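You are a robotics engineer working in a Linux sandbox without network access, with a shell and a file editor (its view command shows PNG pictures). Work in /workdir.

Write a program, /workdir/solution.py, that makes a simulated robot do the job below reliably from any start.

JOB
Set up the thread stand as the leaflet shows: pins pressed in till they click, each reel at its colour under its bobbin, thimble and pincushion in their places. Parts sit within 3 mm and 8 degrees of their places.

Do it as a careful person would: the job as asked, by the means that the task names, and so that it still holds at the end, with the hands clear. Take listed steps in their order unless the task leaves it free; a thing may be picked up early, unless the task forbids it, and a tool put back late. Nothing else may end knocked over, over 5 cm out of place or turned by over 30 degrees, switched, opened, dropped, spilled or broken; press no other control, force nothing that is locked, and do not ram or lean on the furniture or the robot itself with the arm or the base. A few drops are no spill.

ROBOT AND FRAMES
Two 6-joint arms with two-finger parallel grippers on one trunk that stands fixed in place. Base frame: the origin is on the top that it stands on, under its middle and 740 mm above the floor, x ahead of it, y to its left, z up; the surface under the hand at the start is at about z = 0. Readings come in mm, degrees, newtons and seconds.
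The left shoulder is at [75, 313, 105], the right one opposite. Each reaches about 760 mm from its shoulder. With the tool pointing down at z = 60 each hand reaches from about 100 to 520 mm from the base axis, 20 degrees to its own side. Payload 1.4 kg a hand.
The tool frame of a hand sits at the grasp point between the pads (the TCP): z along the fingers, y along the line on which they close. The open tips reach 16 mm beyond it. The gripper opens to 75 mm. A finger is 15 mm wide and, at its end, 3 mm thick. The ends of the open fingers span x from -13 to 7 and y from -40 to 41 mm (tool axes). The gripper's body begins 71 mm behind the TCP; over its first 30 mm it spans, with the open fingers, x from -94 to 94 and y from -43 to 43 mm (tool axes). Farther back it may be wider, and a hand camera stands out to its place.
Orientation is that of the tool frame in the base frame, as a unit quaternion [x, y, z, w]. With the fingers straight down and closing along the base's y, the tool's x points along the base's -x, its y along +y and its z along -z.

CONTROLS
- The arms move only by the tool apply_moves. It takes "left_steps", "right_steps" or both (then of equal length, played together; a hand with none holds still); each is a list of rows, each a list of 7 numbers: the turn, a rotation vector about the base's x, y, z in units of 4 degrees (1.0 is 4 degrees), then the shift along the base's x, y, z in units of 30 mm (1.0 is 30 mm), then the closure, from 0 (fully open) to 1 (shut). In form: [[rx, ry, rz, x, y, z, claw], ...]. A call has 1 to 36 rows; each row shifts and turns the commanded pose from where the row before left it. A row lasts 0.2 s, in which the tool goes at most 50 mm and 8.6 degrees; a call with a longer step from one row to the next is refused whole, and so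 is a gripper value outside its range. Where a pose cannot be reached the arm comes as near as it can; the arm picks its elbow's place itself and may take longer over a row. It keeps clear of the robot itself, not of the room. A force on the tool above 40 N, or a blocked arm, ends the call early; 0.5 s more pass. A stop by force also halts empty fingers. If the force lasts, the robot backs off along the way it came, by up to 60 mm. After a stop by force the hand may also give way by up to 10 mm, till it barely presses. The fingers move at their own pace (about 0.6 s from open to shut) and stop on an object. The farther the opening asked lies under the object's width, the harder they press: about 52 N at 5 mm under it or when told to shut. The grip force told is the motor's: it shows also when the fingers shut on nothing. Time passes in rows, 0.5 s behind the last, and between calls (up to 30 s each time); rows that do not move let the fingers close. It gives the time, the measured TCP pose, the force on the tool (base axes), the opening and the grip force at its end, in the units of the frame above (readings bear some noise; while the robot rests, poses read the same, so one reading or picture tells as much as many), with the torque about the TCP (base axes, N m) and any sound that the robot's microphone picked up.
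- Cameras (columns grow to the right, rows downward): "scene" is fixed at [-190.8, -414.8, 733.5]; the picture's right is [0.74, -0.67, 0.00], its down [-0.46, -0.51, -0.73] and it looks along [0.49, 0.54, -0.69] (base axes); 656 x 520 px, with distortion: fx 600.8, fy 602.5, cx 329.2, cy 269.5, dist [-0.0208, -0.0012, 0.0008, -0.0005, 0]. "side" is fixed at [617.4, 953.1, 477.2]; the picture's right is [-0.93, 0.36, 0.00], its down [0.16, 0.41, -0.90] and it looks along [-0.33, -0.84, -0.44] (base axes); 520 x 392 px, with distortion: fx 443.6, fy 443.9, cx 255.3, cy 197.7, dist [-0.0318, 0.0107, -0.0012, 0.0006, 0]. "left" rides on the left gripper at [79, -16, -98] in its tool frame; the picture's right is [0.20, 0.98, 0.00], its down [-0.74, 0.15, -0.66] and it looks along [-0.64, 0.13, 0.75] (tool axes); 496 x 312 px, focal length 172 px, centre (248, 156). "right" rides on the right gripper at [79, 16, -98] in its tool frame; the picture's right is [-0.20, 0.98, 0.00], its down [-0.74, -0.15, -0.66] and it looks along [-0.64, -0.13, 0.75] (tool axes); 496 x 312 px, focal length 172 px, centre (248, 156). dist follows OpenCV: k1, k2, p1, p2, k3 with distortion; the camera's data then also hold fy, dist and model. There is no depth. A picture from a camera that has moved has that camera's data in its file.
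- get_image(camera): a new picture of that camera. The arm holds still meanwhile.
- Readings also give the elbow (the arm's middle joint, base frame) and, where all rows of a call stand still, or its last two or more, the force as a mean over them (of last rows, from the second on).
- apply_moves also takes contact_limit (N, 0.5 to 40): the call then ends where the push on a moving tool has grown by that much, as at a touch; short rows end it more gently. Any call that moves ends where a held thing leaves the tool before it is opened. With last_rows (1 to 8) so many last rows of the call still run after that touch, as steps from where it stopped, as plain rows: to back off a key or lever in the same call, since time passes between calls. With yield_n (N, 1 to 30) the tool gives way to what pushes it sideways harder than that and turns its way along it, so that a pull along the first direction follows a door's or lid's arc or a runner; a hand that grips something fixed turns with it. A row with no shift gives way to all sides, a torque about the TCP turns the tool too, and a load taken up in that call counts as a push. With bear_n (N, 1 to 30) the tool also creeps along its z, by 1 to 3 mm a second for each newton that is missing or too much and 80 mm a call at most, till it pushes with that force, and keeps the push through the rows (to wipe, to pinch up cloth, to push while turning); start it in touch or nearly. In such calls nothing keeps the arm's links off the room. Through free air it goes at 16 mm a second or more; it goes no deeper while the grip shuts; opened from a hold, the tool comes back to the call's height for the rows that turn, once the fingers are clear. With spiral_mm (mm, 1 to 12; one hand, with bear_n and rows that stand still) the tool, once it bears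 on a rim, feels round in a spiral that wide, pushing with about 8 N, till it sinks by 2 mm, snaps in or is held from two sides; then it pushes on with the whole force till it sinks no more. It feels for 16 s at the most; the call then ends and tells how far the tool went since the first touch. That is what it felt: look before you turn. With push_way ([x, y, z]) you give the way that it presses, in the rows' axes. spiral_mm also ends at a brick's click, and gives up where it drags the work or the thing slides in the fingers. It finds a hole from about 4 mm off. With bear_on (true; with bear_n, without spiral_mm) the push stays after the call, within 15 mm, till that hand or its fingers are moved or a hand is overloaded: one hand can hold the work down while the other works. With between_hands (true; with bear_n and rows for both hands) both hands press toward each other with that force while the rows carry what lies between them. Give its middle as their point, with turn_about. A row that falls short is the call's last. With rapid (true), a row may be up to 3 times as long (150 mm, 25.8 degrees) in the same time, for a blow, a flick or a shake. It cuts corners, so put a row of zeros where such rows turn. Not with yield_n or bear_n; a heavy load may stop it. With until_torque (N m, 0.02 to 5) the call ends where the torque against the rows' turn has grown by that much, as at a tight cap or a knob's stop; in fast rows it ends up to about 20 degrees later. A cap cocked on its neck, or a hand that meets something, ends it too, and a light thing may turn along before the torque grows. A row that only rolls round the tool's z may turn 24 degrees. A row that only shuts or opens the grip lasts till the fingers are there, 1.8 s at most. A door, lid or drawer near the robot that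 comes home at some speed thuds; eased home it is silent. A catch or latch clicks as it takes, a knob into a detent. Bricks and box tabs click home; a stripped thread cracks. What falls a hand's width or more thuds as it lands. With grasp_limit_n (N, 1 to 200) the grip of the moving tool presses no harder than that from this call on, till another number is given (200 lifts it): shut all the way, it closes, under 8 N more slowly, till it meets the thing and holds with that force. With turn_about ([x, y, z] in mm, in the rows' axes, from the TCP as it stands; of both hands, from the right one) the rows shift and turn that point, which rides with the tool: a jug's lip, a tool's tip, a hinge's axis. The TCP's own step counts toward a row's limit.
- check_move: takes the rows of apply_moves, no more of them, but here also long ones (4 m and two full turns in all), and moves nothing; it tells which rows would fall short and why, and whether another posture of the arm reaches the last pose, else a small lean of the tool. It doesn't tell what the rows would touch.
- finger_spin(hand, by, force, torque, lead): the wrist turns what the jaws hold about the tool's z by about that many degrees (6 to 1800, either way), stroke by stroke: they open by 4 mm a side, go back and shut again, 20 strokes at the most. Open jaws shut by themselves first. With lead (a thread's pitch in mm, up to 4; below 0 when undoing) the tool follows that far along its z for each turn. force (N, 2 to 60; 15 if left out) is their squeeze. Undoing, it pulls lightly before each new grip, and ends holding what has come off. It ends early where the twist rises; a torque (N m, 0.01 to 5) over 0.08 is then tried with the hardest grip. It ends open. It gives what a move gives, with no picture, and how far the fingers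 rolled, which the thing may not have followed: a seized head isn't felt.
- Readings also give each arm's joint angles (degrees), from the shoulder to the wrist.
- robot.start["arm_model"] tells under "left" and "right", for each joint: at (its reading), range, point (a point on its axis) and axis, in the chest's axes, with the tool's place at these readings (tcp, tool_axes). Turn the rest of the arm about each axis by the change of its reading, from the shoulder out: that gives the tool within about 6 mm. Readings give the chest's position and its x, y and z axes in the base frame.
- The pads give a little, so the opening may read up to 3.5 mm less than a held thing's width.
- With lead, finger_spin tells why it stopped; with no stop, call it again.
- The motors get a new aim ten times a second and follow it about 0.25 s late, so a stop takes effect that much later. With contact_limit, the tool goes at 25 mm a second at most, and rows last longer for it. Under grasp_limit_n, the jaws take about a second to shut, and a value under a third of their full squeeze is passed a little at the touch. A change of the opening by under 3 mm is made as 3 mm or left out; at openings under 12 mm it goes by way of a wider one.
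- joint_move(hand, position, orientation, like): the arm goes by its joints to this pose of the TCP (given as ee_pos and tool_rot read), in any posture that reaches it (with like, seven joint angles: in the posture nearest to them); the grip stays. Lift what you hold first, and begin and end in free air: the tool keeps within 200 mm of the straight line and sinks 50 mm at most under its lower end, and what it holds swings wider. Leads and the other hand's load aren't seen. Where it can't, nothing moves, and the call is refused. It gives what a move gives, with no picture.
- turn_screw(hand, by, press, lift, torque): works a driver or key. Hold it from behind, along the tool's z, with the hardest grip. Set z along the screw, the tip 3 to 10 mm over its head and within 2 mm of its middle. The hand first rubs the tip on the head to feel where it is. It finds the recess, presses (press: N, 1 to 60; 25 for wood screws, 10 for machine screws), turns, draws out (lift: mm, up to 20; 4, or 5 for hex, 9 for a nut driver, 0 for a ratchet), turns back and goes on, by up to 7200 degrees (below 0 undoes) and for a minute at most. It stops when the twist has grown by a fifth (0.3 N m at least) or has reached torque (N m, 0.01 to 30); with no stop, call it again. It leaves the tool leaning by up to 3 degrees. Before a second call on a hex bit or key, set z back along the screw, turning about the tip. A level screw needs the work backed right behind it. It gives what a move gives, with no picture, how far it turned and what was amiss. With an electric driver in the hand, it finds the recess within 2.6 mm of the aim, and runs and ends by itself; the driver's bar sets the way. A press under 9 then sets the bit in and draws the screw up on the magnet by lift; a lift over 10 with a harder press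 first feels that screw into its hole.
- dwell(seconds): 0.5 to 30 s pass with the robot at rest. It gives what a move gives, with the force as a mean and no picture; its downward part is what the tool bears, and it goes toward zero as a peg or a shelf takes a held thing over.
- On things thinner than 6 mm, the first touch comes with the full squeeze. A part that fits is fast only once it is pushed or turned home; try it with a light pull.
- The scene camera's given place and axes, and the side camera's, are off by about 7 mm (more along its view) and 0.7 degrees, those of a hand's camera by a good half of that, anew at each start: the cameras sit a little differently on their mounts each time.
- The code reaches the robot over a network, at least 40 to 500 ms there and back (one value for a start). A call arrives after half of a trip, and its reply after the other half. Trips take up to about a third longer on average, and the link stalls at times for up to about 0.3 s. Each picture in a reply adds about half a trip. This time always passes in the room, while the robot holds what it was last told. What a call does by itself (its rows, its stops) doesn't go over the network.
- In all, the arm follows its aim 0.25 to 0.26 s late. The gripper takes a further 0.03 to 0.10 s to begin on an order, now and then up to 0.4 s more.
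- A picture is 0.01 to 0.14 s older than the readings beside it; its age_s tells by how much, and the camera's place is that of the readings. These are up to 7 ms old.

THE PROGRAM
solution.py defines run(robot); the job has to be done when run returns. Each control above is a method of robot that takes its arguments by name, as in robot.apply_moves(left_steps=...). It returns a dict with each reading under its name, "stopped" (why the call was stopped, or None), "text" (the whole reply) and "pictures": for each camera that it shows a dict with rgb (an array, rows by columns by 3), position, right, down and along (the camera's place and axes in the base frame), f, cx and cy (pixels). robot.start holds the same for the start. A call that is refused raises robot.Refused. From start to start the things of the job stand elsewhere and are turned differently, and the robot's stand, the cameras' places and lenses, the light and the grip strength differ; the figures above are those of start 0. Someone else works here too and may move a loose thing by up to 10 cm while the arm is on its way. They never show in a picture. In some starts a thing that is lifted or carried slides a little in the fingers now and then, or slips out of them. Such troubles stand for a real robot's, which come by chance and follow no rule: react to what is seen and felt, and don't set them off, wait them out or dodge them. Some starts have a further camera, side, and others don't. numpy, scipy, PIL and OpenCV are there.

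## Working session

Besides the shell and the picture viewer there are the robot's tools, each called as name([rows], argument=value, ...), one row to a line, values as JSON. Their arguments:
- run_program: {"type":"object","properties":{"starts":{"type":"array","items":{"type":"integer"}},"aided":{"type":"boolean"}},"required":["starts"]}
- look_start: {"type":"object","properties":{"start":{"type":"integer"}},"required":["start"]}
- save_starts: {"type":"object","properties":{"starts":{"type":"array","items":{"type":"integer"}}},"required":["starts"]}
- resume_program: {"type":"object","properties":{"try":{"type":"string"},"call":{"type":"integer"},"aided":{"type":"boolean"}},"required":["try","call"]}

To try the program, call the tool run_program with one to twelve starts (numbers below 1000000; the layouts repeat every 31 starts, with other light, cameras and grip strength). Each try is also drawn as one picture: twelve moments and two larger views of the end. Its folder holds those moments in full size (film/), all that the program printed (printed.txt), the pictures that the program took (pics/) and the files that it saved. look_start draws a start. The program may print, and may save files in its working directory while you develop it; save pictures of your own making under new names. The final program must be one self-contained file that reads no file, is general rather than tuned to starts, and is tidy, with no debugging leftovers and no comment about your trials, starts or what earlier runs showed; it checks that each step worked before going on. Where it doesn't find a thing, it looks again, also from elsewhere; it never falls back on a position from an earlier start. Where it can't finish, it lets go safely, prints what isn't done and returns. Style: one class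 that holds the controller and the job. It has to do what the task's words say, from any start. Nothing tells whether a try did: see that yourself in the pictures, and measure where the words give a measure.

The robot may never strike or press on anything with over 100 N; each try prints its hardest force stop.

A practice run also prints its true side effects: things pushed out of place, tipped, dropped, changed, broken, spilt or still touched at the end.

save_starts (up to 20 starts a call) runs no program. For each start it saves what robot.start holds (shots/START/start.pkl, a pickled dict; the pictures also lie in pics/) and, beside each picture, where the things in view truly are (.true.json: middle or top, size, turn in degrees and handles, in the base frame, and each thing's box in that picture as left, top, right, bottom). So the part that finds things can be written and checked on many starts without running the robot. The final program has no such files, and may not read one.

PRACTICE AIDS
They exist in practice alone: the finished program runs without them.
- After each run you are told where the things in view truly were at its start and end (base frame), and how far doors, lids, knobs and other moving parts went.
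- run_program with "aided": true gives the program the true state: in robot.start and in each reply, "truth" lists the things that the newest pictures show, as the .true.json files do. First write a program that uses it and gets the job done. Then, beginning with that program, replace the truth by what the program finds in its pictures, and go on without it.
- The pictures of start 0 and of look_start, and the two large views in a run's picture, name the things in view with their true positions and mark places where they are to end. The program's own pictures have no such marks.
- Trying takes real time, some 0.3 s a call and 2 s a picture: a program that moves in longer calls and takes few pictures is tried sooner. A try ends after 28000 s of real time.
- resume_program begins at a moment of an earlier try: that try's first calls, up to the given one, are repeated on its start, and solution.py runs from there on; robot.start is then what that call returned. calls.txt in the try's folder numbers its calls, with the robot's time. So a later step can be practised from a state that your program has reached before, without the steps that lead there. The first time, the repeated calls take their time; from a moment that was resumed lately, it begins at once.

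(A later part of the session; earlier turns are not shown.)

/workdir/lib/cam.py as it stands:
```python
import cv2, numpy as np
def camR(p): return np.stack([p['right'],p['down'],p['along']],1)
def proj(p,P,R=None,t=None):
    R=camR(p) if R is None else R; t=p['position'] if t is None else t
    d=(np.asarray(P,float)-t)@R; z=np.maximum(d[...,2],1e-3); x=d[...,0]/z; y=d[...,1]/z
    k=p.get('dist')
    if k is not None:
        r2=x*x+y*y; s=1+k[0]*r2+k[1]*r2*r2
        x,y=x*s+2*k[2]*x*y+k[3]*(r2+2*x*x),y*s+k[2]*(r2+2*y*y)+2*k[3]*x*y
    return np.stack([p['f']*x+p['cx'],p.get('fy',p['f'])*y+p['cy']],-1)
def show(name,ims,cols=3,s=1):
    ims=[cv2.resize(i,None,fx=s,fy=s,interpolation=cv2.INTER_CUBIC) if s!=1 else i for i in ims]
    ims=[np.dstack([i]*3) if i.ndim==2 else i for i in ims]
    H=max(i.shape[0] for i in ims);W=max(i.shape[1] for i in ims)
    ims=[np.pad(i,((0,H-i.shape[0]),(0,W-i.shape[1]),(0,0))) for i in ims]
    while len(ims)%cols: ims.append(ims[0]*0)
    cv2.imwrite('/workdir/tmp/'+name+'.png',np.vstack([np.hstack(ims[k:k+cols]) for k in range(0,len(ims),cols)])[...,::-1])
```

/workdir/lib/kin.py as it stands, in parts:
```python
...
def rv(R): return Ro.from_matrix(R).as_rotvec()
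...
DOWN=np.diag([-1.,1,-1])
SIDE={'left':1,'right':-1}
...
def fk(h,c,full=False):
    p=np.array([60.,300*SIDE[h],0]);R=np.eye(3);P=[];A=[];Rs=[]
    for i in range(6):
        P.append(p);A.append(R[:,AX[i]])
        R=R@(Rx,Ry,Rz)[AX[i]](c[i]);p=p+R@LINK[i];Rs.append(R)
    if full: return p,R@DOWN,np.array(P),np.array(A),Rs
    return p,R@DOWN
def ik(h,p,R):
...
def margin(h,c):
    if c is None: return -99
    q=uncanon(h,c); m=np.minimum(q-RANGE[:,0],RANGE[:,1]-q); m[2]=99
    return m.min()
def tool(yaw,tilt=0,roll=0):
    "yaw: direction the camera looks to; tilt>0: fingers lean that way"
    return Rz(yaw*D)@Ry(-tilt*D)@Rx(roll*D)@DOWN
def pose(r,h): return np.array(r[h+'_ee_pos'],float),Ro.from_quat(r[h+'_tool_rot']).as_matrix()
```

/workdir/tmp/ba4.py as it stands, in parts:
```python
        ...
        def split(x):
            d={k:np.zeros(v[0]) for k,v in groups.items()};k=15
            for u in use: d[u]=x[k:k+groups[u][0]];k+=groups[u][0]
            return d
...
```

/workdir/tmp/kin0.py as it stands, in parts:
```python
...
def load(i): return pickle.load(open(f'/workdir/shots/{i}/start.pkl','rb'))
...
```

```bash
cd /workdir; python3 - <<'E'
import sys;sys.path[:0]=['/workdir/lib','/workdir/tmp']
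from kin import *
from cam import *
np.set_printoptions(precision=2,suppress=True,linewidth=200)
L=pickle.load(open('runs/005_start6/log.pkl','rb'))
log=L['log']
for e in log[:4]: print(e['tag'],(e['q']-e['cmd'])/D)
c0=log[3]['cmd']
for j in range(6):
    E=[e for e in log if e['tag']==f'j{j}']
    if j==0: print('cmd',np.array([(e['cmd'][j]-c0[j])/D for e in E]))
    print(j,np.array([(e['q'][j]-c0[j])/D for e in E]))
for e in log[-20:]: print((e['q']-e['cmd'])/D,(e['qp']-e['q'])/D)
print([(p['g'],p['gap']) for p in L['pics']])
show('a',[p['pic']['rgb'][100:260,140:360] for p in L['pics'] if p['g'] in(0,.6,.93)][:3]+[p['pic']['rgb'][100:260,140:360] for p in L['pics'] if p['g'] in(0,.6,.93)][4:7],3,2.5)
E
```

```text
 [ 0.06 -0.2   0.58 -0.24 -0.15 -0.06]
jm [-0.36  0.57 -0.51  0.14  0.    0.46]
jm [-0.36  0.57 -0.51  0.14  0.    0.46]
jm [-0.36  0.57 -0.51  0.14  0.    0.46]
cmd [ 0.2  0.4  0.6  0.8  1.   1.5  2.   1.8  1.6  1.4  1.2  1.   0.8  0.5 -0.   3.   3.  -0.  -0. ]
0 [-0.26  0.04  0.24  0.34  0.64  1.14  1.74  1.74  1.64  1.44  1.44  1.34  1.04  0.74  0.24  2.74  2.74  0.34  0.34]
1 [0.47 0.47 0.47 0.47 0.47 0.97 1.47 1.57 1.57 1.57 1.57 1.57 1.57 1.17 0.87 2.47 2.47 0.87 0.87]
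2 [-0.01 -0.01  0.09  0.49  0.79  0.99  1.69  1.69  1.69  1.69  1.69  1.69  1.19  1.09  0.39  2.79  2.79  0.69  0.59]
3 [-0.06  0.04  0.44  0.44  0.34  1.14  1.44  1.44  1.54  1.44  1.44  1.34  0.94  1.04  0.34  3.04  3.04  0.44  0.44]
4 [0.  0.  0.1 0.4 0.4 1.1 1.6 1.5 1.6 1.4 1.4 1.4 1.3 0.7 0.7 2.5 2.6 0.3 0.3]
5 [0.06 0.36 0.36 0.36 0.46 1.36 1.66 1.56 1.66 1.56 1.36 1.36 1.26 1.26 0.66 2.46 2.56 0.56 0.66]
[-0.54  0.67  0.53 -0.3   0.2  -0.06] [ 0.07  0.03 -0.08  0.07 -0.12 -0.02]
[-0.3  -0.76  0.66  0.    0.1  -0.4 ] [ 0.07  0.07 -0.11  0.08 -0.   -0.05]
[-0.2  -0.56  0.36  0.    0.1  -0.3 ] [-0.06 -0.09  0.13 -0.07  0.03 -0.06]
[-0.2  -0.56  0.36  0.    0.1  -0.3 ] [-0.06 -0.08  0.11 -0.05  0.03 -0.06]
[-0.2  -0.56  0.36  0.    0.1  -0.3 ] [-0.03 -0.07  0.1  -0.05  0.03 -0.09]
[-0.2  -0.56  0.36  0.    0.1  -0.3 ] [-0.01 -0.05  0.05 -0.02  0.03 -0.02]
[-0.2  -0.56  0.36  0.    0.1  -0.3 ] [ 0.   -0.03  0.03 -0.02  0.03 -0.02]
[-0.2  -0.56  0.36  0.    0.1  -0.3 ] [ 0.02 -0.04  0.04 -0.02  0.03 -0.04]
[-0.2  -0.56  0.36  0.    0.1  -0.3 ] [ 0.06 -0.11  0.09 -0.1  -0.03 -0.09]
[-0.   -0.56  0.36  0.    0.   -0.3 ] [ 0.03 -0.06  0.01 -0.01 -0.03 -0.09]
[ 0.44  0.57 -0.67  0.6  -0.2  -0.44] [-0.01  0.   -0.08  0.   -0.01 -0.03]
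[ 0.3  -0.16  0.26  0.4  -0.3   0.6 ] [-0.06 -0.16  0.17 -0.12  0.05  0.09]
[ 0.3  -0.16  0.26  0.3  -0.3   0.6 ] [-0.06 -0.05  0.02  0.01  0.05  0.09]
[ 0.1  -0.16  0.16  0.3  -0.2   0.5 ] [ 0.08 -0.03  0.06 -0.05  0.01 -0.06]
[ 0.2  -0.26  0.26  0.3  -0.3   0.5 ] [ 0.09  0.11 -0.07 -0.02 -0.05 -0.18]
[ 0.2  -0.26  0.16  0.3  -0.3   0.5 ] [ 0.07  0.02  0.08 -0.08  0.02 -0.09]
[ 0.2  -0.16  0.16  0.3  -0.3   0.5 ] [ 0.09 -0.07  0.05 -0.06  0.02 -0.1 ]
[ 0.2  -0.16  0.16  0.3  -0.1   0.4 ] [-0.07  0.04 -0.04  0.05  0.01 -0.01]
[ 0.1  -0.16  0.06  0.3  -0.1   0.4 ] [ 0.03 -0.06  0.09 -0.04 -0.03 -0.01]
[ 0.2  -0.16  0.06  0.3  -0.1   0.2 ] [-0.05 -0.05  0.05 -0.01 -0.03  0.02]
[(0, 75.0), (0.2, 60.0), (0.4, 45.0), (0.6, 30.0), (0.8, 15.0), (0.93, 6.0), (1, 0.0), (0, 75.0), (0, 75.0), (0.2, 60.0), (0.4, 45.0), (0.6, 30.0), (0.8, 15.0), (0.93, 6.0), (1, 0.0), (0, 75.0)]
```

View /workdir/tmp/a.png

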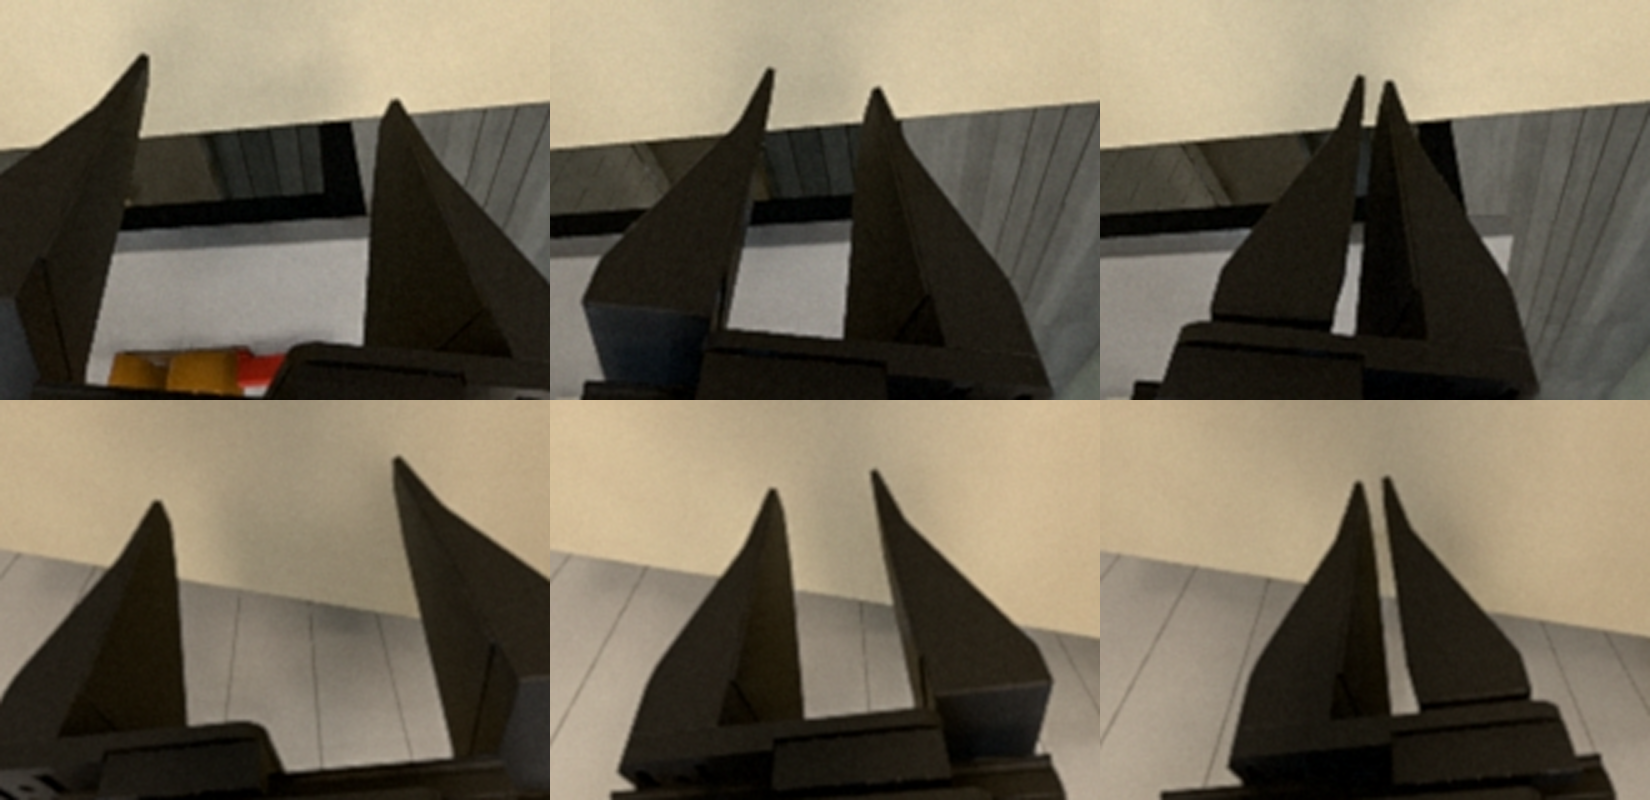

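```bash
cd /workdir
cat > tmp/e3.py <<'E'
def run(robot):
    pics=[]
    def jm(h,p,R):
        try: return robot.joint_move(hand=h,position=list(map(float,p)),orientation=list(Ro.from_matrix(R).as_quat()))
        except robot.Refused as e: print(h,p,e)
    jm('left',[330,300,145],DOWN);jm('right',[330,-300,145],DOWN)
    jm('right',[300,-130,260],tool(70,35))
    for yaw,g in ((0,0),(-90,0),(-90,.6),(-135,.6),(45,0)):
        R=tool(yaw)
        r=jm('left',np.array([270,110,160])+R@[44,0,0],R)
        if r is None: continue
        r=robot.apply_moves(left_steps=[[0]*6+[g]]*3)
        pics.append(dict(r=r,pic={c:robot.get_image(camera=c)['pictures'][c] for c in('right','scene','side')}))
    for p in ([0,0,80],[0,0,20],[60,0,20],[70,0,20],[80,0,20],[100,0,20],[0,70,20],[0,90,20],[140,300,20],[160,300,20],[140,300,100]):
      for yaw in (-90,0):
        p0,R0=pose(r,'left');R=tool(yaw)
        a=np.array([200,150,140.]);R1=tool(-45)
        rows=[list(rv(R1@R0.T)/D/4)+list((a-p0)/30)+[.6],list(rv(R@R1.T)/D/4)+[(p[0]-a[0])/30,(p[1]-a[1])/30,0,.6],[0,0,0,0,0,(p[2]-140)/30,.6]]
        print(p,yaw,robot.check_move(left_steps=rows)['text'][:230])
    pickle.dump(pics,open('log.pkl','wb'))
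E
cat lib/kin.py tmp/e3.py > solution.py
```

```text
(no output)
```

run_program(starts=[12], aided=true)

```text
start 12: the program ran to its end; ended at 20 s after 50 calls; force stops 0; side effects: none; picture: runs/006_start12/film.png
truly, at the start (base frame, mm): thread stand middle [241.0, 7.0, 24.0], turned 86.0 degrees; red cotton reel middle [358.0, 307.0, 21.0], turned -134.0 degrees; red wound bobbin middle [147.0, -335.0, 6.0], turned 12.0 degrees; yellow cotton reel middle [422.0, 251.0, 21.0], turned -74.0 degrees; yellow wound bobbin middle [266.0, -372.0, 6.0], turned -85.0 degrees; green cotton reel middle [440.0, 323.0, 21.0], turned -109.0 degrees; green wound bobbin middle [94.0, -59.0, 6.0], turned -162.0 degrees; blue cotton reel middle [158.0, 200.0, 21.0], turned 105.0 degrees; blue wound bobbin middle [196.0, -201.0, 6.0], turned -86.0 degrees; purple cotton reel middle [379.0, 169.0, 21.0], turned 68.0 degrees; purple wound bobbin middle [250.0, -311.0, 6.0], turned -2.0 degrees; pink cotton reel middle [377.0, 368.0, 21.0], turned -20.0 degrees; pink wound bobbin middle [360.0, -73.0, 6.0], turned 173.0 degrees; steel thimble middle [110.0, 111.0, 11.0], turned -113.0 degrees; red pincushion middle [191.0, 280.0, 19.0], turned -130.0 degrees; brass reel pin middle [355.0, -241.0, 48.0], turned -108.0 degrees
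truly, at the end (base frame, mm): thread stand middle [241.0, 7.0, 24.0], turned 86.0 degrees; red cotton reel middle [358.0, 307.0, 21.0], turned -134.0 degrees; red wound bobbin middle [147.0, -335.0, 6.0], turned 12.0 degrees; yellow cotton reel middle [422.0, 251.0, 21.0], turned -74.0 degrees; yellow wound bobbin middle [266.0, -372.0, 6.0], turned -85.0 degrees; green cotton reel middle [440.0, 323.0, 21.0], turned -109.0 degrees; green wound bobbin middle [94.0, -59.0, 6.0], turned -162.0 degrees; blue cotton reel middle [158.0, 200.0, 21.0], turned 105.0 degrees; blue wound bobbin middle [196.0, -201.0, 6.0], turned -86.0 degrees; purple cotton reel middle [379.0, 169.0, 21.0], turned 68.0 degrees; purple wound bobbin middle [250.0, -311.0, 6.0], turned -2.0 degrees; pink cotton reel middle [377.0, 368.0, 21.0], turned -20.0 degrees; pink wound bobbin middle [360.0, -73.0, 6.0], turned 173.0 degrees; steel thimble middle [110.0, 111.0, 11.0], turned -113.0 degrees; red pincushion middle [191.0, 280.0, 19.0], turned -130.0 degrees; brass reel pin middle [355.0, -241.0, 48.0], turned -108.0 degrees
 pose from here; it does with the tool turned by [0.0, 15.0, 0.0] degrees about the 
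[100, 0, 20] 0 left hand would fall short: row 3 (row 3: the arm would meet the robot's body; short by 26.0 mm and 0.0 degrees; no clear posture reaches the last pose from here; it does with the tool turned by [-11.0, 11.0, 0.0] degrees about th
[0, 70, 20] -90 left hand would fall short: row 2, 3 (row 2: the arm would meet the robot's body; short by 40.0 mm and 9.0 degrees; no clear posture reaches the last pose from here; it does with the tool turned by [-30.0, 0.0, 0.0] degrees about 
[0, 70, 20] 0 left hand would fall short: row 3 (row 3: the arm would meet the robot's body; short by 96.0 mm and 0.0 degrees; no clear posture reaches the last pose from here)
[0, 90, 20] -90 left hand would fall short: row 2, 3 (row 2: the arm would meet the robot's body; short by 37.0 mm and 8.0 degrees; no clear posture reaches the last pose from here; it does with the tool turned by [-21.0, -21.0, 0.0] degrees abou
[0, 90, 20] 0 left hand would fall short: row 3 (row 3: the arm would meet the robot's body; short by 44.0 mm and 0.0 degrees; no clear posture reaches the last pose from here)
[140, 300, 20] -90 left hand would fall short: row 2, 3 (row 2: joint 4 at its end (1 is at the shoulder); short by 43.0 mm and 12.0 degrees; no clear posture reaches the last pose from here)
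[140, 300, 20] 0 left hand would fall short: row 2, 3 (row 2: joint 4 at its end (1 is at the shoulder); short by 18.0 mm and 5.0 degrees; no clear posture reaches the last pose from here)
[160, 300, 20] -90 left hand would fall short: row 2, 3 (row 2: joint 4 at its end (1 is at the shoulder); short by 26.0 mm and 8.0 degrees; no clear posture reaches the last pose from here; it does with the tool turned by [0.0, 30.0, 0.0] degrees a
[160, 300, 20] 0 left hand would fall short: row 3 (row 3: the arm would meet the robot's body; short by 85.0 mm and 0.0 degrees; no clear posture reaches the last pose from here; it does with the tool turned by [21.0, 21.0, 0.0] degrees about the
[140, 300, 100] -90 left hand would fall short: row 2, 3 (row 2: joint 4 at its end (1 is at the shoulder); short by 43.0 mm and 12.0 degrees; no clear posture reaches the last pose from here)
[140, 300, 100] 0 left hand would fall short: row 2, 3 (row 2: joint 4 at its end (1 is at the shoulder); short by 18.0 mm and 5.0 degrees; no clear posture reaches the last pose from here; it does with the tool turned by [11.0, 11.0, 0.0] degrees
```

```bash
cd /workdir; cut -c1-170 runs/006_start12/printed.txt | sed 's/left hand would fall short//' | head -14; python3 - <<'E'
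import sys;sys.path[:0]=['/workdir/lib','/workdir/tmp']
from kin import *
from cam import *
L=pickle.load(open('runs/006_start12/log.pkl','rb'))
def rect(e,c,ax):
    p,R=pose(e['r'],'left')
    v,u=np.mgrid[-300:40:.6,-130:170:.6]
    G=np.stack([u,0*u,v],-1) if ax==0 else np.stack([0*u,u,v],-1)
    uv=proj(e['pic'][c],G@R.T+p).astype(np.float32)
    im=cv2.remap(e['pic'][c]['rgb'],uv[...,0],uv[...,1],cv2.INTER_CUBIC)
    im=(255*(im/255.)**.6).astype(np.uint8)
    for a in range(-100,170,50):
        for b in range(-300,40,50): cv2.circle(im,(int((a+130)/.6),int((b+300)/.6)),2,(255,0,0) if a or b else (0,255,0),-1)
    return im
print(len(L))
show('a',[rect(L[0],'right',0),rect(L[1],'right',1),rect(L[2],'right',1),rect(L[0],'scene',0),rect(L[4],'scene',0),rect(L[0],'side',0)],3)
E
```

```text
[0, 0, 80] -90 : row 2, 3 (row 2: the arm would meet the robot's body; short by 54.0 mm and 10.0 degrees; no clear posture reaches the last pose
[0, 0, 80] 0 : row 2, 3 (row 2: the arm would meet the robot's body; short by 58.0 mm and 11.0 degrees; no clear posture reaches the last pose f
[0, 0, 20] -90 : row 2, 3 (row 2: the arm would meet the robot's body; short by 54.0 mm and 10.0 degrees; no clear posture reaches the last pose
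[0, 0, 20] 0 : row 2, 3 (row 2: the arm would meet the robot's body; short by 58.0 mm and 11.0 degrees; no clear posture reaches the last pose f
[60, 0, 20] -90 : row 3 (row 3: the arm would meet the robot's body; short by 98.0 mm and 0.0 degrees; no clear posture reaches the last pose fr
[60, 0, 20] 0 : row 2, 3 (row 2: the arm would meet the robot's body; short by 14.0 mm and 3.0 degrees; no clear posture reaches the last pose f
[70, 0, 20] -90 : row 3 (row 3: the arm would meet the robot's body; short by 88.0 mm and 0.0 degrees; no clear posture reaches the last pose fr
[70, 0, 20] 0 : row 3 (row 3: the arm would meet the robot's body; short by 104.0 mm and 0.0 degrees; no clear posture reaches the last pose fro
[80, 0, 20] -90 : row 3 (row 3: the arm would meet the robot's body; short by 56.0 mm and 0.0 degrees; no clear posture reaches the last pose fr
[80, 0, 20] 0 : row 3 (row 3: the arm would meet the robot's body; short by 79.0 mm and 0.0 degrees; no clear posture reaches the last pose from
[100, 0, 20] -90 : row 3 (row 3: the arm would meet the robot's body; short by 18.0 mm and 0.0 degrees; no clear posture reaches the last pose f
[100, 0, 20] 0 : row 3 (row 3: the arm would meet the robot's body; short by 26.0 mm and 0.0 degrees; no clear posture reaches the last pose fro
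[0, 70, 20] -90 : row 2, 3 (row 2: the arm would meet the robot's body; short by 40.0 mm and 9.0 degrees; no clear posture reaches the last pose
[0, 70, 20] 0 : row 3 (row 3: the arm would meet the robot's body; short by 96.0 mm and 0.0 degrees; no clear posture reaches the last pose from
5
```

View /workdir/tmp/a.png

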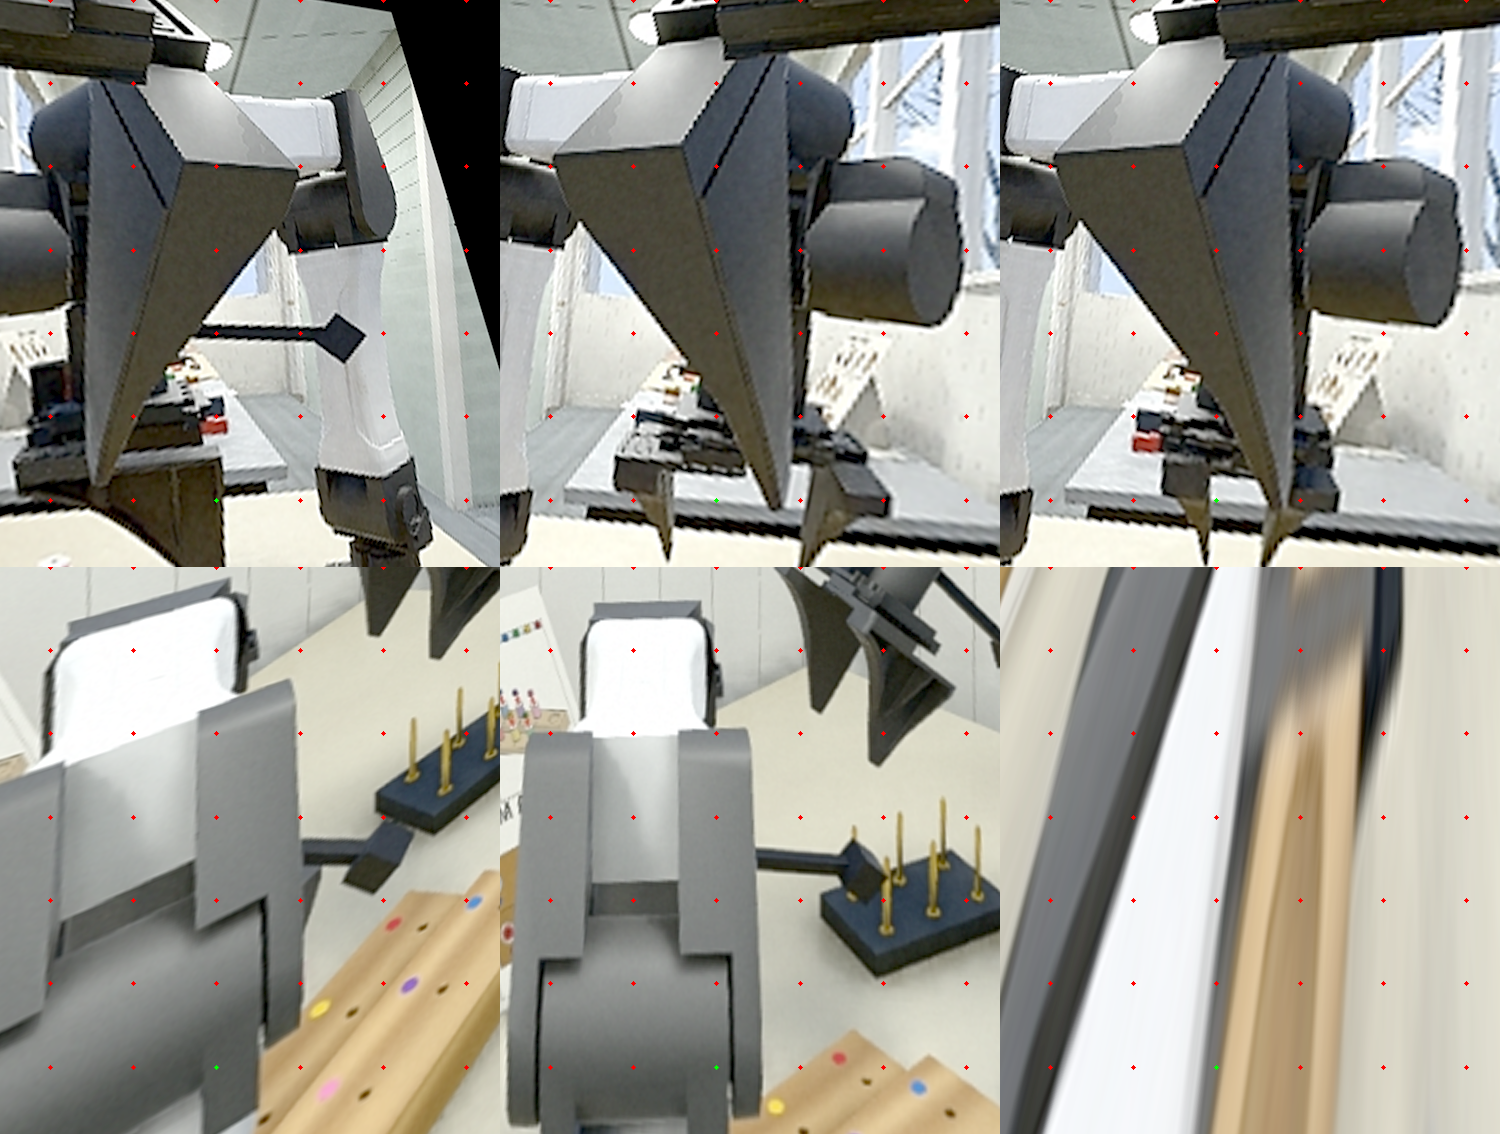

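```bash
cd /workdir; python3 - <<'E'
s=open('tmp/e3.py').read()
s=s.replace("jm('right',[300,-130,260],tool(70,35))","jm('right',[300,-130,260],tool(70,35));jm('right',[290,-20,300],tool(80,80))")
s=s.replace("[270,110,160]","[270,150,165]")
s=s[:s.index("    for p in ([0,0,80]")]+"    pickle.dump(pics,open('log.pkl','wb'))\n"
open('tmp/e3.py','w').write(s)
E
cat lib/kin.py tmp/e3.py > solution.py
```

```text
(no output)
```

run_program(starts=[12], aided=true)

```text
start 12: the program ran to its end; ended at 20 s after 29 calls; force stops 0; side effects: none; picture: runs/007_start12/film.png
truly, at the start (base frame, mm): thread stand middle [241.0, 7.0, 24.0], turned 86.0 degrees; red cotton reel middle [358.0, 307.0, 21.0], turned -134.0 degrees; red wound bobbin middle [147.0, -335.0, 6.0], turned 12.0 degrees; yellow cotton reel middle [422.0, 251.0, 21.0], turned -74.0 degrees; yellow wound bobbin middle [266.0, -372.0, 6.0], turned -85.0 degrees; green cotton reel middle [440.0, 323.0, 21.0], turned -109.0 degrees; green wound bobbin middle [94.0, -59.0, 6.0], turned -162.0 degrees; blue cotton reel middle [158.0, 200.0, 21.0], turned 105.0 degrees; blue wound bobbin middle [196.0, -201.0, 6.0], turned -86.0 degrees; purple cotton reel middle [379.0, 169.0, 21.0], turned 68.0 degrees; purple wound bobbin middle [250.0, -311.0, 6.0], turned -2.0 degrees; pink cotton reel middle [377.0, 368.0, 21.0], turned -20.0 degrees; pink wound bobbin middle [360.0, -73.0, 6.0], turned 173.0 degrees; steel thimble middle [110.0, 111.0, 11.0], turned -113.0 degrees; red pincushion middle [191.0, 280.0, 19.0], turned -130.0 degrees; brass reel pin middle [355.0, -241.0, 48.0], turned -108.0 degrees
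truly, at the end (base frame, mm): thread stand middle [241.0, 7.0, 24.0], turned 86.0 degrees; red cotton reel middle [358.0, 307.0, 21.0], turned -134.0 degrees; red wound bobbin middle [147.0, -335.0, 6.0], turned 12.0 degrees; yellow cotton reel middle [422.0, 251.0, 21.0], turned -74.0 degrees; yellow wound bobbin middle [266.0, -372.0, 6.0], turned -85.0 degrees; green cotton reel middle [440.0, 323.0, 21.0], turned -109.0 degrees; green wound bobbin middle [94.0, -59.0, 6.0], turned -162.0 degrees; blue cotton reel middle [158.0, 200.0, 21.0], turned 105.0 degrees; blue wound bobbin middle [196.0, -201.0, 6.0], turned -86.0 degrees; purple cotton reel middle [379.0, 169.0, 21.0], turned 68.0 degrees; purple wound bobbin middle [250.0, -311.0, 6.0], turned -2.0 degrees; pink cotton reel middle [377.0, 368.0, 21.0], turned -20.0 degrees; pink wound bobbin middle [360.0, -73.0, 6.0], turned 173.0 degrees; steel thimble middle [110.0, 111.0, 11.0], turned -113.0 degrees; red pincushion middle [191.0, 280.0, 19.0], turned -130.0 degrees; brass reel pin middle [355.0, -241.0, 48.0], turned -108.0 degrees
```

```bash
cd /workdir; python3 - <<'E'
import sys;sys.path[:0]=['/workdir/lib','/workdir/tmp']
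from kin import *
from cam import *
L=pickle.load(open('runs/007_start12/log.pkl','rb'))
def rect(e,c,ax):
    p,R=pose(e['r'],'left')
    v,u=np.mgrid[-260:50:.6,-150:150:.6]
    G=np.stack([u,0*u,v],-1) if ax==0 else np.stack([0*u-20,u,v],-1)
    uv=proj(e['pic'][c],G@R.T+p).astype(np.float32)
    im=cv2.remap(e['pic'][c]['rgb'],uv[...,0],uv[...,1],cv2.INTER_CUBIC)
    im=(255*(im/255.)**.6).astype(np.uint8)
    for a in range(-100,170,50):
        for b in range(-250,40,50): cv2.circle(im,(int((a+150)/.6),int((b+260)/.6)),2,(255,0,0) if a or b else (0,255,0),-1)
    return im
show('a',[rect(L[0],'right',0),rect(L[1],'right',1),rect(L[2],'right',1)],3)
E
```

```text
(no output)
```

View /workdir/tmp/a.png

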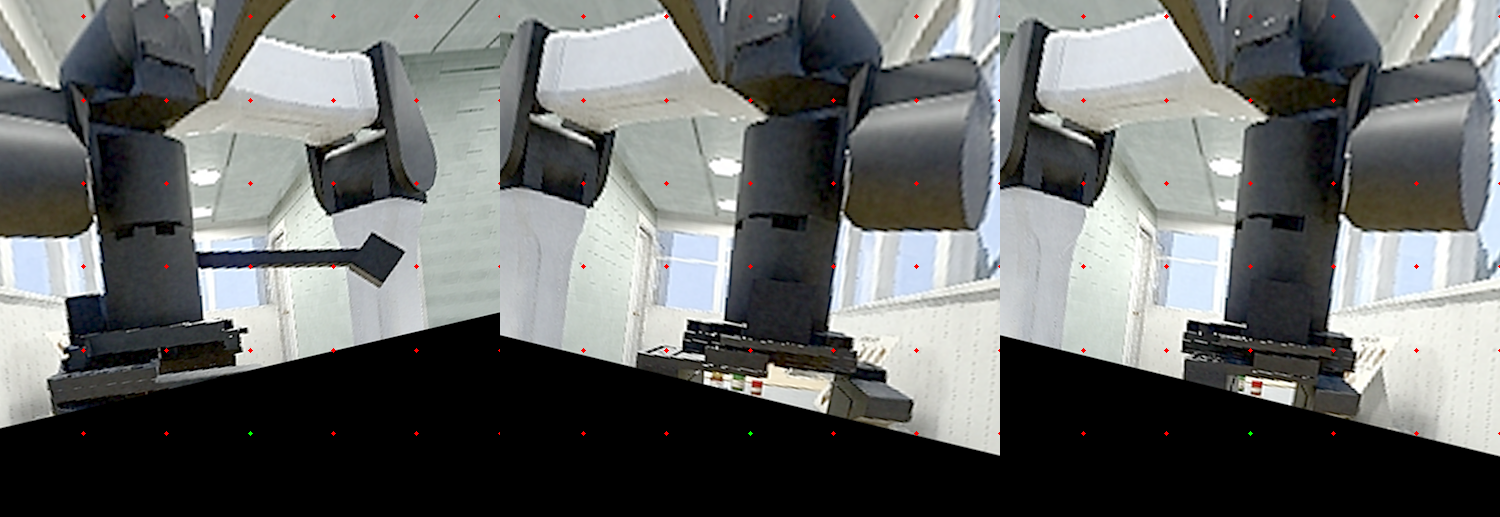

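```bash
cd /workdir; sed -i 's/\[290,-20,300\],tool(80,80)/[280,-30,215],tool(88,72)/' tmp/e3.py; cat lib/kin.py tmp/e3.py > solution.py
```

```text
(no output)
```

run_program(starts=[12], aided=true)

```text
start 12: the program ran to its end; ended at 20 s after 29 calls; force stops 0; side effects: none; picture: runs/008_start12/film.png
truly, at the start (base frame, mm): thread stand middle [241.0, 7.0, 24.0], turned 86.0 degrees; red cotton reel middle [358.0, 307.0, 21.0], turned -134.0 degrees; red wound bobbin middle [147.0, -335.0, 6.0], turned 12.0 degrees; yellow cotton reel middle [422.0, 251.0, 21.0], turned -74.0 degrees; yellow wound bobbin middle [266.0, -372.0, 6.0], turned -85.0 degrees; green cotton reel middle [440.0, 323.0, 21.0], turned -109.0 degrees; green wound bobbin middle [94.0, -59.0, 6.0], turned -162.0 degrees; blue cotton reel middle [158.0, 200.0, 21.0], turned 105.0 degrees; blue wound bobbin middle [196.0, -201.0, 6.0], turned -86.0 degrees; purple cotton reel middle [379.0, 169.0, 21.0], turned 68.0 degrees; purple wound bobbin middle [250.0, -311.0, 6.0], turned -2.0 degrees; pink cotton reel middle [377.0, 368.0, 21.0], turned -20.0 degrees; pink wound bobbin middle [360.0, -73.0, 6.0], turned 173.0 degrees; steel thimble middle [110.0, 111.0, 11.0], turned -113.0 degrees; red pincushion middle [191.0, 280.0, 19.0], turned -130.0 degrees; brass reel pin middle [355.0, -241.0, 48.0], turned -108.0 degrees
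truly, at the end (base frame, mm): thread stand middle [241.0, 7.0, 24.0], turned 86.0 degrees; red cotton reel middle [358.0, 307.0, 21.0], turned -134.0 degrees; red wound bobbin middle [147.0, -335.0, 6.0], turned 12.0 degrees; yellow cotton reel middle [422.0, 251.0, 21.0], turned -74.0 degrees; yellow wound bobbin middle [266.0, -372.0, 6.0], turned -85.0 degrees; green cotton reel middle [440.0, 323.0, 21.0], turned -109.0 degrees; green wound bobbin middle [94.0, -59.0, 6.0], turned -162.0 degrees; blue cotton reel middle [158.0, 200.0, 21.0], turned 105.0 degrees; blue wound bobbin middle [196.0, -201.0, 6.0], turned -86.0 degrees; purple cotton reel middle [379.0, 169.0, 21.0], turned 68.0 degrees; purple wound bobbin middle [250.0, -311.0, 6.0], turned -2.0 degrees; pink cotton reel middle [377.0, 368.0, 21.0], turned -20.0 degrees; pink wound bobbin middle [360.0, -73.0, 6.0], turned 173.0 degrees; steel thimble middle [110.0, 111.0, 11.0], turned -113.0 degrees; red pincushion middle [191.0, 280.0, 19.0], turned -130.0 degrees; brass reel pin middle [355.0, -241.0, 48.0], turned -108.0 degrees
```

```bash
cd /workdir; python3 - <<'E'
import sys;sys.path[:0]=['/workdir/lib','/workdir/tmp']
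from kin import *
from cam import *
L=pickle.load(open('runs/008_start12/log.pkl','rb'))
def rect(e,c,ax):
    p,R=pose(e['r'],'left')
    v,u=np.mgrid[-160:70:.5,-130:120:.5]
    G=np.stack([u,0*u-37,v],-1) if ax==0 else np.stack([0*u-20,u,v],-1)
    uv=proj(e['pic'][c],G@R.T+p).astype(np.float32)
    im=cv2.remap(e['pic'][c]['rgb'],uv[...,0],uv[...,1],cv2.INTER_CUBIC)
    im=(255*(im/255.)**.6).astype(np.uint8)
    for a in range(-100,170,50):
        for b in range(-150,70,50): cv2.circle(im,(int((a+130)/.5),int((b+160)/.5)),2,(255,0,0) if a or b else (0,255,0),-1)
    return im
show('a',[rect(L[0],'right',0),rect(L[1],'right',1),rect(L[2],'right',1)],3)
E
```

```text
(no output)
```

View /workdir/tmp/a.png

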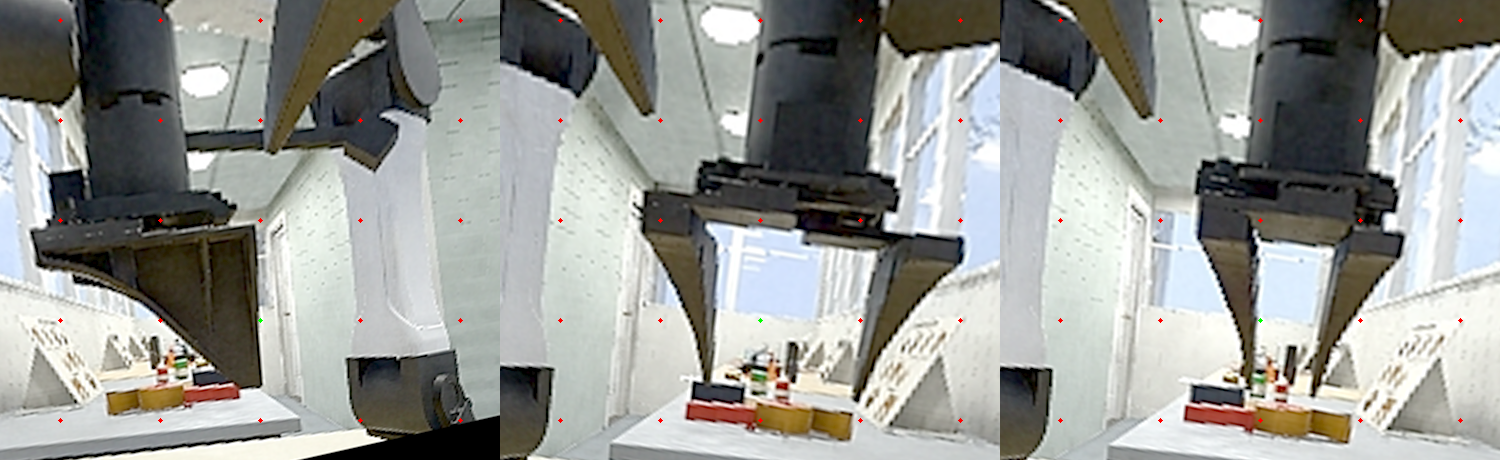

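```bash
cd /workdir
cat > tmp/e4.py <<'E'
import re
def run(robot):
    pics=[];probe=[]
    last=robot.start
    def jm(h,p,R):
        nonlocal last
        try: last=robot.joint_move(hand=h,position=list(map(float,p)),orientation=list(Ro.from_matrix(R).as_quat()));return last
        except robot.Refused as e: print(h,p,str(e)[:80])
    T={t['name']:np.array(t['centre']) for t in robot.start['truth']}
    for h,names in (('left',['yellow cotton reel','steel thimble','red pincushion']),('right',['blue wound bobbin','brass reel pin'])):
        b=np.array([60,300*SIDE[h]])
        jm(h,[*(b+[270,0]),150],DOWN)
        for n in names:
            c=T[n];az=np.degrees(np.arctan2(*(c[:2]-b)[::-1]))
            if n=='steel thimble': az+=10
            jm(h,[c[0],c[1],150],tool(az,5))
            for dz,t,dx,dy in ((85,0,0,0),(75,25,0,0),(72,0,35,0),(72,0,35,60)):
                R=tool(az+dy,t);p=np.array([c[0],c[1],dz+(45 if 'pin' in n.split() else 0)])-R@[dx,0,0]
                r=jm(h,p,R)
                if r: robot.dwell(seconds=.5);pics.append(dict(h=h,n=n,r=r,pic=robot.get_image(camera=h)['pictures'][h]))
            jm(h,[c[0],c[1],150],tool(az,5))
        jm(h,[*(b+[270,0]),150],DOWN)
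    rng=np.random.default_rng(0)
    h='left';b=np.array([60,300.]);t0=time.time()
    while len(probe)<700 and time.time()-t0<400:
        mast=len(probe)%2
        a=rng.uniform(-75,150) if mast else rng.uniform(-100,70)
        u=np.array([np.cos(a*D),np.sin(a*D),0]);z=rng.choice([18,24,50,90,130]);g=rng.choice([.3,.6])
        c=np.array([0,0,z]) if mast else np.array([*b,z])
        A=c+u*(200 if mast else 230);B=c+u*45
        az=np.degrees(np.arctan2(*((A+B)[:2]/2-b)[::-1]))
        R=tool(az+rng.uniform(-115,115),rng.uniform(-35,45))
        if margin(h,ik(h,A,R))<3: continue
        p0,R0=pose(last,h);c0=ik(h,p0,R0);c1=ik(h,A,R);rows=[]
        for s in np.linspace(0,1,5)[1:]:
            p1,R1=fk(h,c0+(c1-c0)*s);rows.append(list(rv(R1@R0.T)/D/4)+list((p1-p0)/30)+[g]);p0,R0=p1,R1
        rows.append([0,0,0]+list((B-A)/30)+[g])
        probe.append(dict(A=A,B=B,R=R,g=g,text=robot.check_move(left_steps=rows)['text']))
    print(len(probe))
    pickle.dump(dict(pics=pics,probe=probe,start=robot.start),open('log.pkl','wb'))
E
cat lib/kin.py tmp/e4.py > solution.py
```

```text
(no output)
```

run_program(starts=[4], aided=true)

```text
start 4: the program ran to its end; ended at 253 s after 766 calls; force stops 0; side effects: none; picture: runs/009_start4/film.png
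truly, at the start (base frame, mm): thread stand middle [264.0, 170.0, 24.0], turned 2.0 degrees; red cotton reel middle [432.0, 416.0, 21.0], turned 11.0 degrees; red wound bobbin middle [202.0, -212.0, 6.0], turned 147.0 degrees; yellow cotton reel middle [289.0, 460.0, 21.0], turned -161.0 degrees; yellow wound bobbin middle [380.0, -250.0, 6.0], turned 32.0 degrees; green cotton reel middle [440.0, 519.0, 21.0], turned -55.0 degrees; green wound bobbin middle [112.0, -141.0, 6.0], turned -46.0 degrees; blue cotton reel middle [316.0, 303.0, 21.0], turned -115.0 degrees; blue wound bobbin middle [330.0, -185.0, 6.0], turned -84.0 degrees; purple cotton reel middle [334.0, 360.0, 21.0], turned -84.0 degrees; purple wound bobbin middle [238.0, -34.0, 6.0], turned 64.0 degrees; pink cotton reel middle [193.0, 510.0, 21.0], turned 134.0 degrees; pink wound bobbin middle [207.0, -123.0, 6.0], turned -77.0 degrees; steel thimble middle [262.0, 329.0, 11.0], turned -92.0 degrees; red pincushion middle [161.0, 406.0, 19.0], turned -98.0 degrees; brass reel pin middle [355.0, -27.0, 48.0], turned -82.0 degrees
truly, at the end (base frame, mm): thread stand middle [264.0, 170.0, 24.0], turned 2.0 degrees; red cotton reel middle [432.0, 416.0, 21.0], turned 11.0 degrees; red wound bobbin middle [202.0, -212.0, 6.0], turned 147.0 degrees; yellow cotton reel middle [289.0, 460.0, 21.0], turned -161.0 degrees; yellow wound bobbin middle [380.0, -250.0, 6.0], turned 32.0 degrees; green cotton reel middle [440.0, 519.0, 21.0], turned -55.0 degrees; green wound bobbin middle [112.0, -141.0, 6.0], turned -46.0 degrees; blue cotton reel middle [316.0, 303.0, 21.0], turned -115.0 degrees; blue wound bobbin middle [330.0, -185.0, 6.0], turned -84.0 degrees; purple cotton reel middle [334.0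, 360.0, 21.0], turned -84.0 degrees; purple wound bobbin middle [238.0, -34.0, 6.0], turned 64.0 degrees; pink cotton reel middle [193.0, 510.0, 21.0], turned 134.0 degrees; pink wound bobbin middle [207.0, -123.0, 6.0], turned -77.0 degrees; steel thimble middle [262.0, 329.0, 11.0], turned -92.0 degrees; red pincushion middle [161.0, 406.0, 19.0], turned -98.0 degrees; brass reel pin middle [355.0, -27.0, 48.0], turned -82.0 degrees
left [161. 406.  75.] it found no way there; nothing moved
right [np.float64(355.0), np.float64(-27.0), 150] it found no way there; nothing moved
right [355. -27. 130.] it found no way there; nothing moved
right [380.68805383  -3.22766544 117.        ] it found no way there; nothing moved
right [347.25658128   7.13267447 117.        ] it found no way there; nothing moved
right [np.float64(355.0), np.float64(-27.0), 150] it found no way there; nothing moved
700
```

```bash
cd /workdir; python3 - <<'E'
import sys;sys.path[:0]=['/workdir/lib','/workdir/tmp']
from kin import *
from cam import *
L=pickle.load(open('runs/009_start4/log.pkl','rb'))
T={t['name']:np.array(t['centre']) for t in L['start']['truth']}
ims=[]
for e in L['pics']:
    u,v=proj(e['pic'],T[e['n']]).astype(int)
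    ims.append(np.pad(e['pic']['rgb'],((60,60),(60,60),(0,0)))[v+15:v+105,u+15:u+105])
show('a',ims,5,3.6)
for p in L['probe'][:6]: print(p['text'][:200])
E
```

```text
left hand would fall short: row 5 (row 5: the arm would meet the robot's body; short by 83.0 mm and 0.0 degrees; no clear posture reaches the last pose from here)
left hand would fall short: row 5 (row 5: the arm would meet the robot's body; short by 45.0 mm and 0.0 degrees; no clear posture reaches the last pose from here; it does with the tool turned by [-22.
left hand would fall short: row 5 (row 5: the arm would meet the robot's body; short by 59.0 mm and 0.0 degrees; no clear posture reaches the last pose from here)
left hand would fall short: row 3, 4, 5 (row 3: the arm would meet the robot's body; short by 25.0 mm and 3.0 degrees; no clear posture reaches the last pose from here)
left hand would fall short: row 5 (row 5: the arm would meet the robot's body; short by 79.0 mm and 0.0 degrees; no clear posture reaches the last pose from here)
left hand would fall short: row 4, 5 (row 4: the arm would meet the robot's body; short by 61.0 mm and 5.0 degrees; no clear posture reaches the last pose from here; it does with the tool turned by [4
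```

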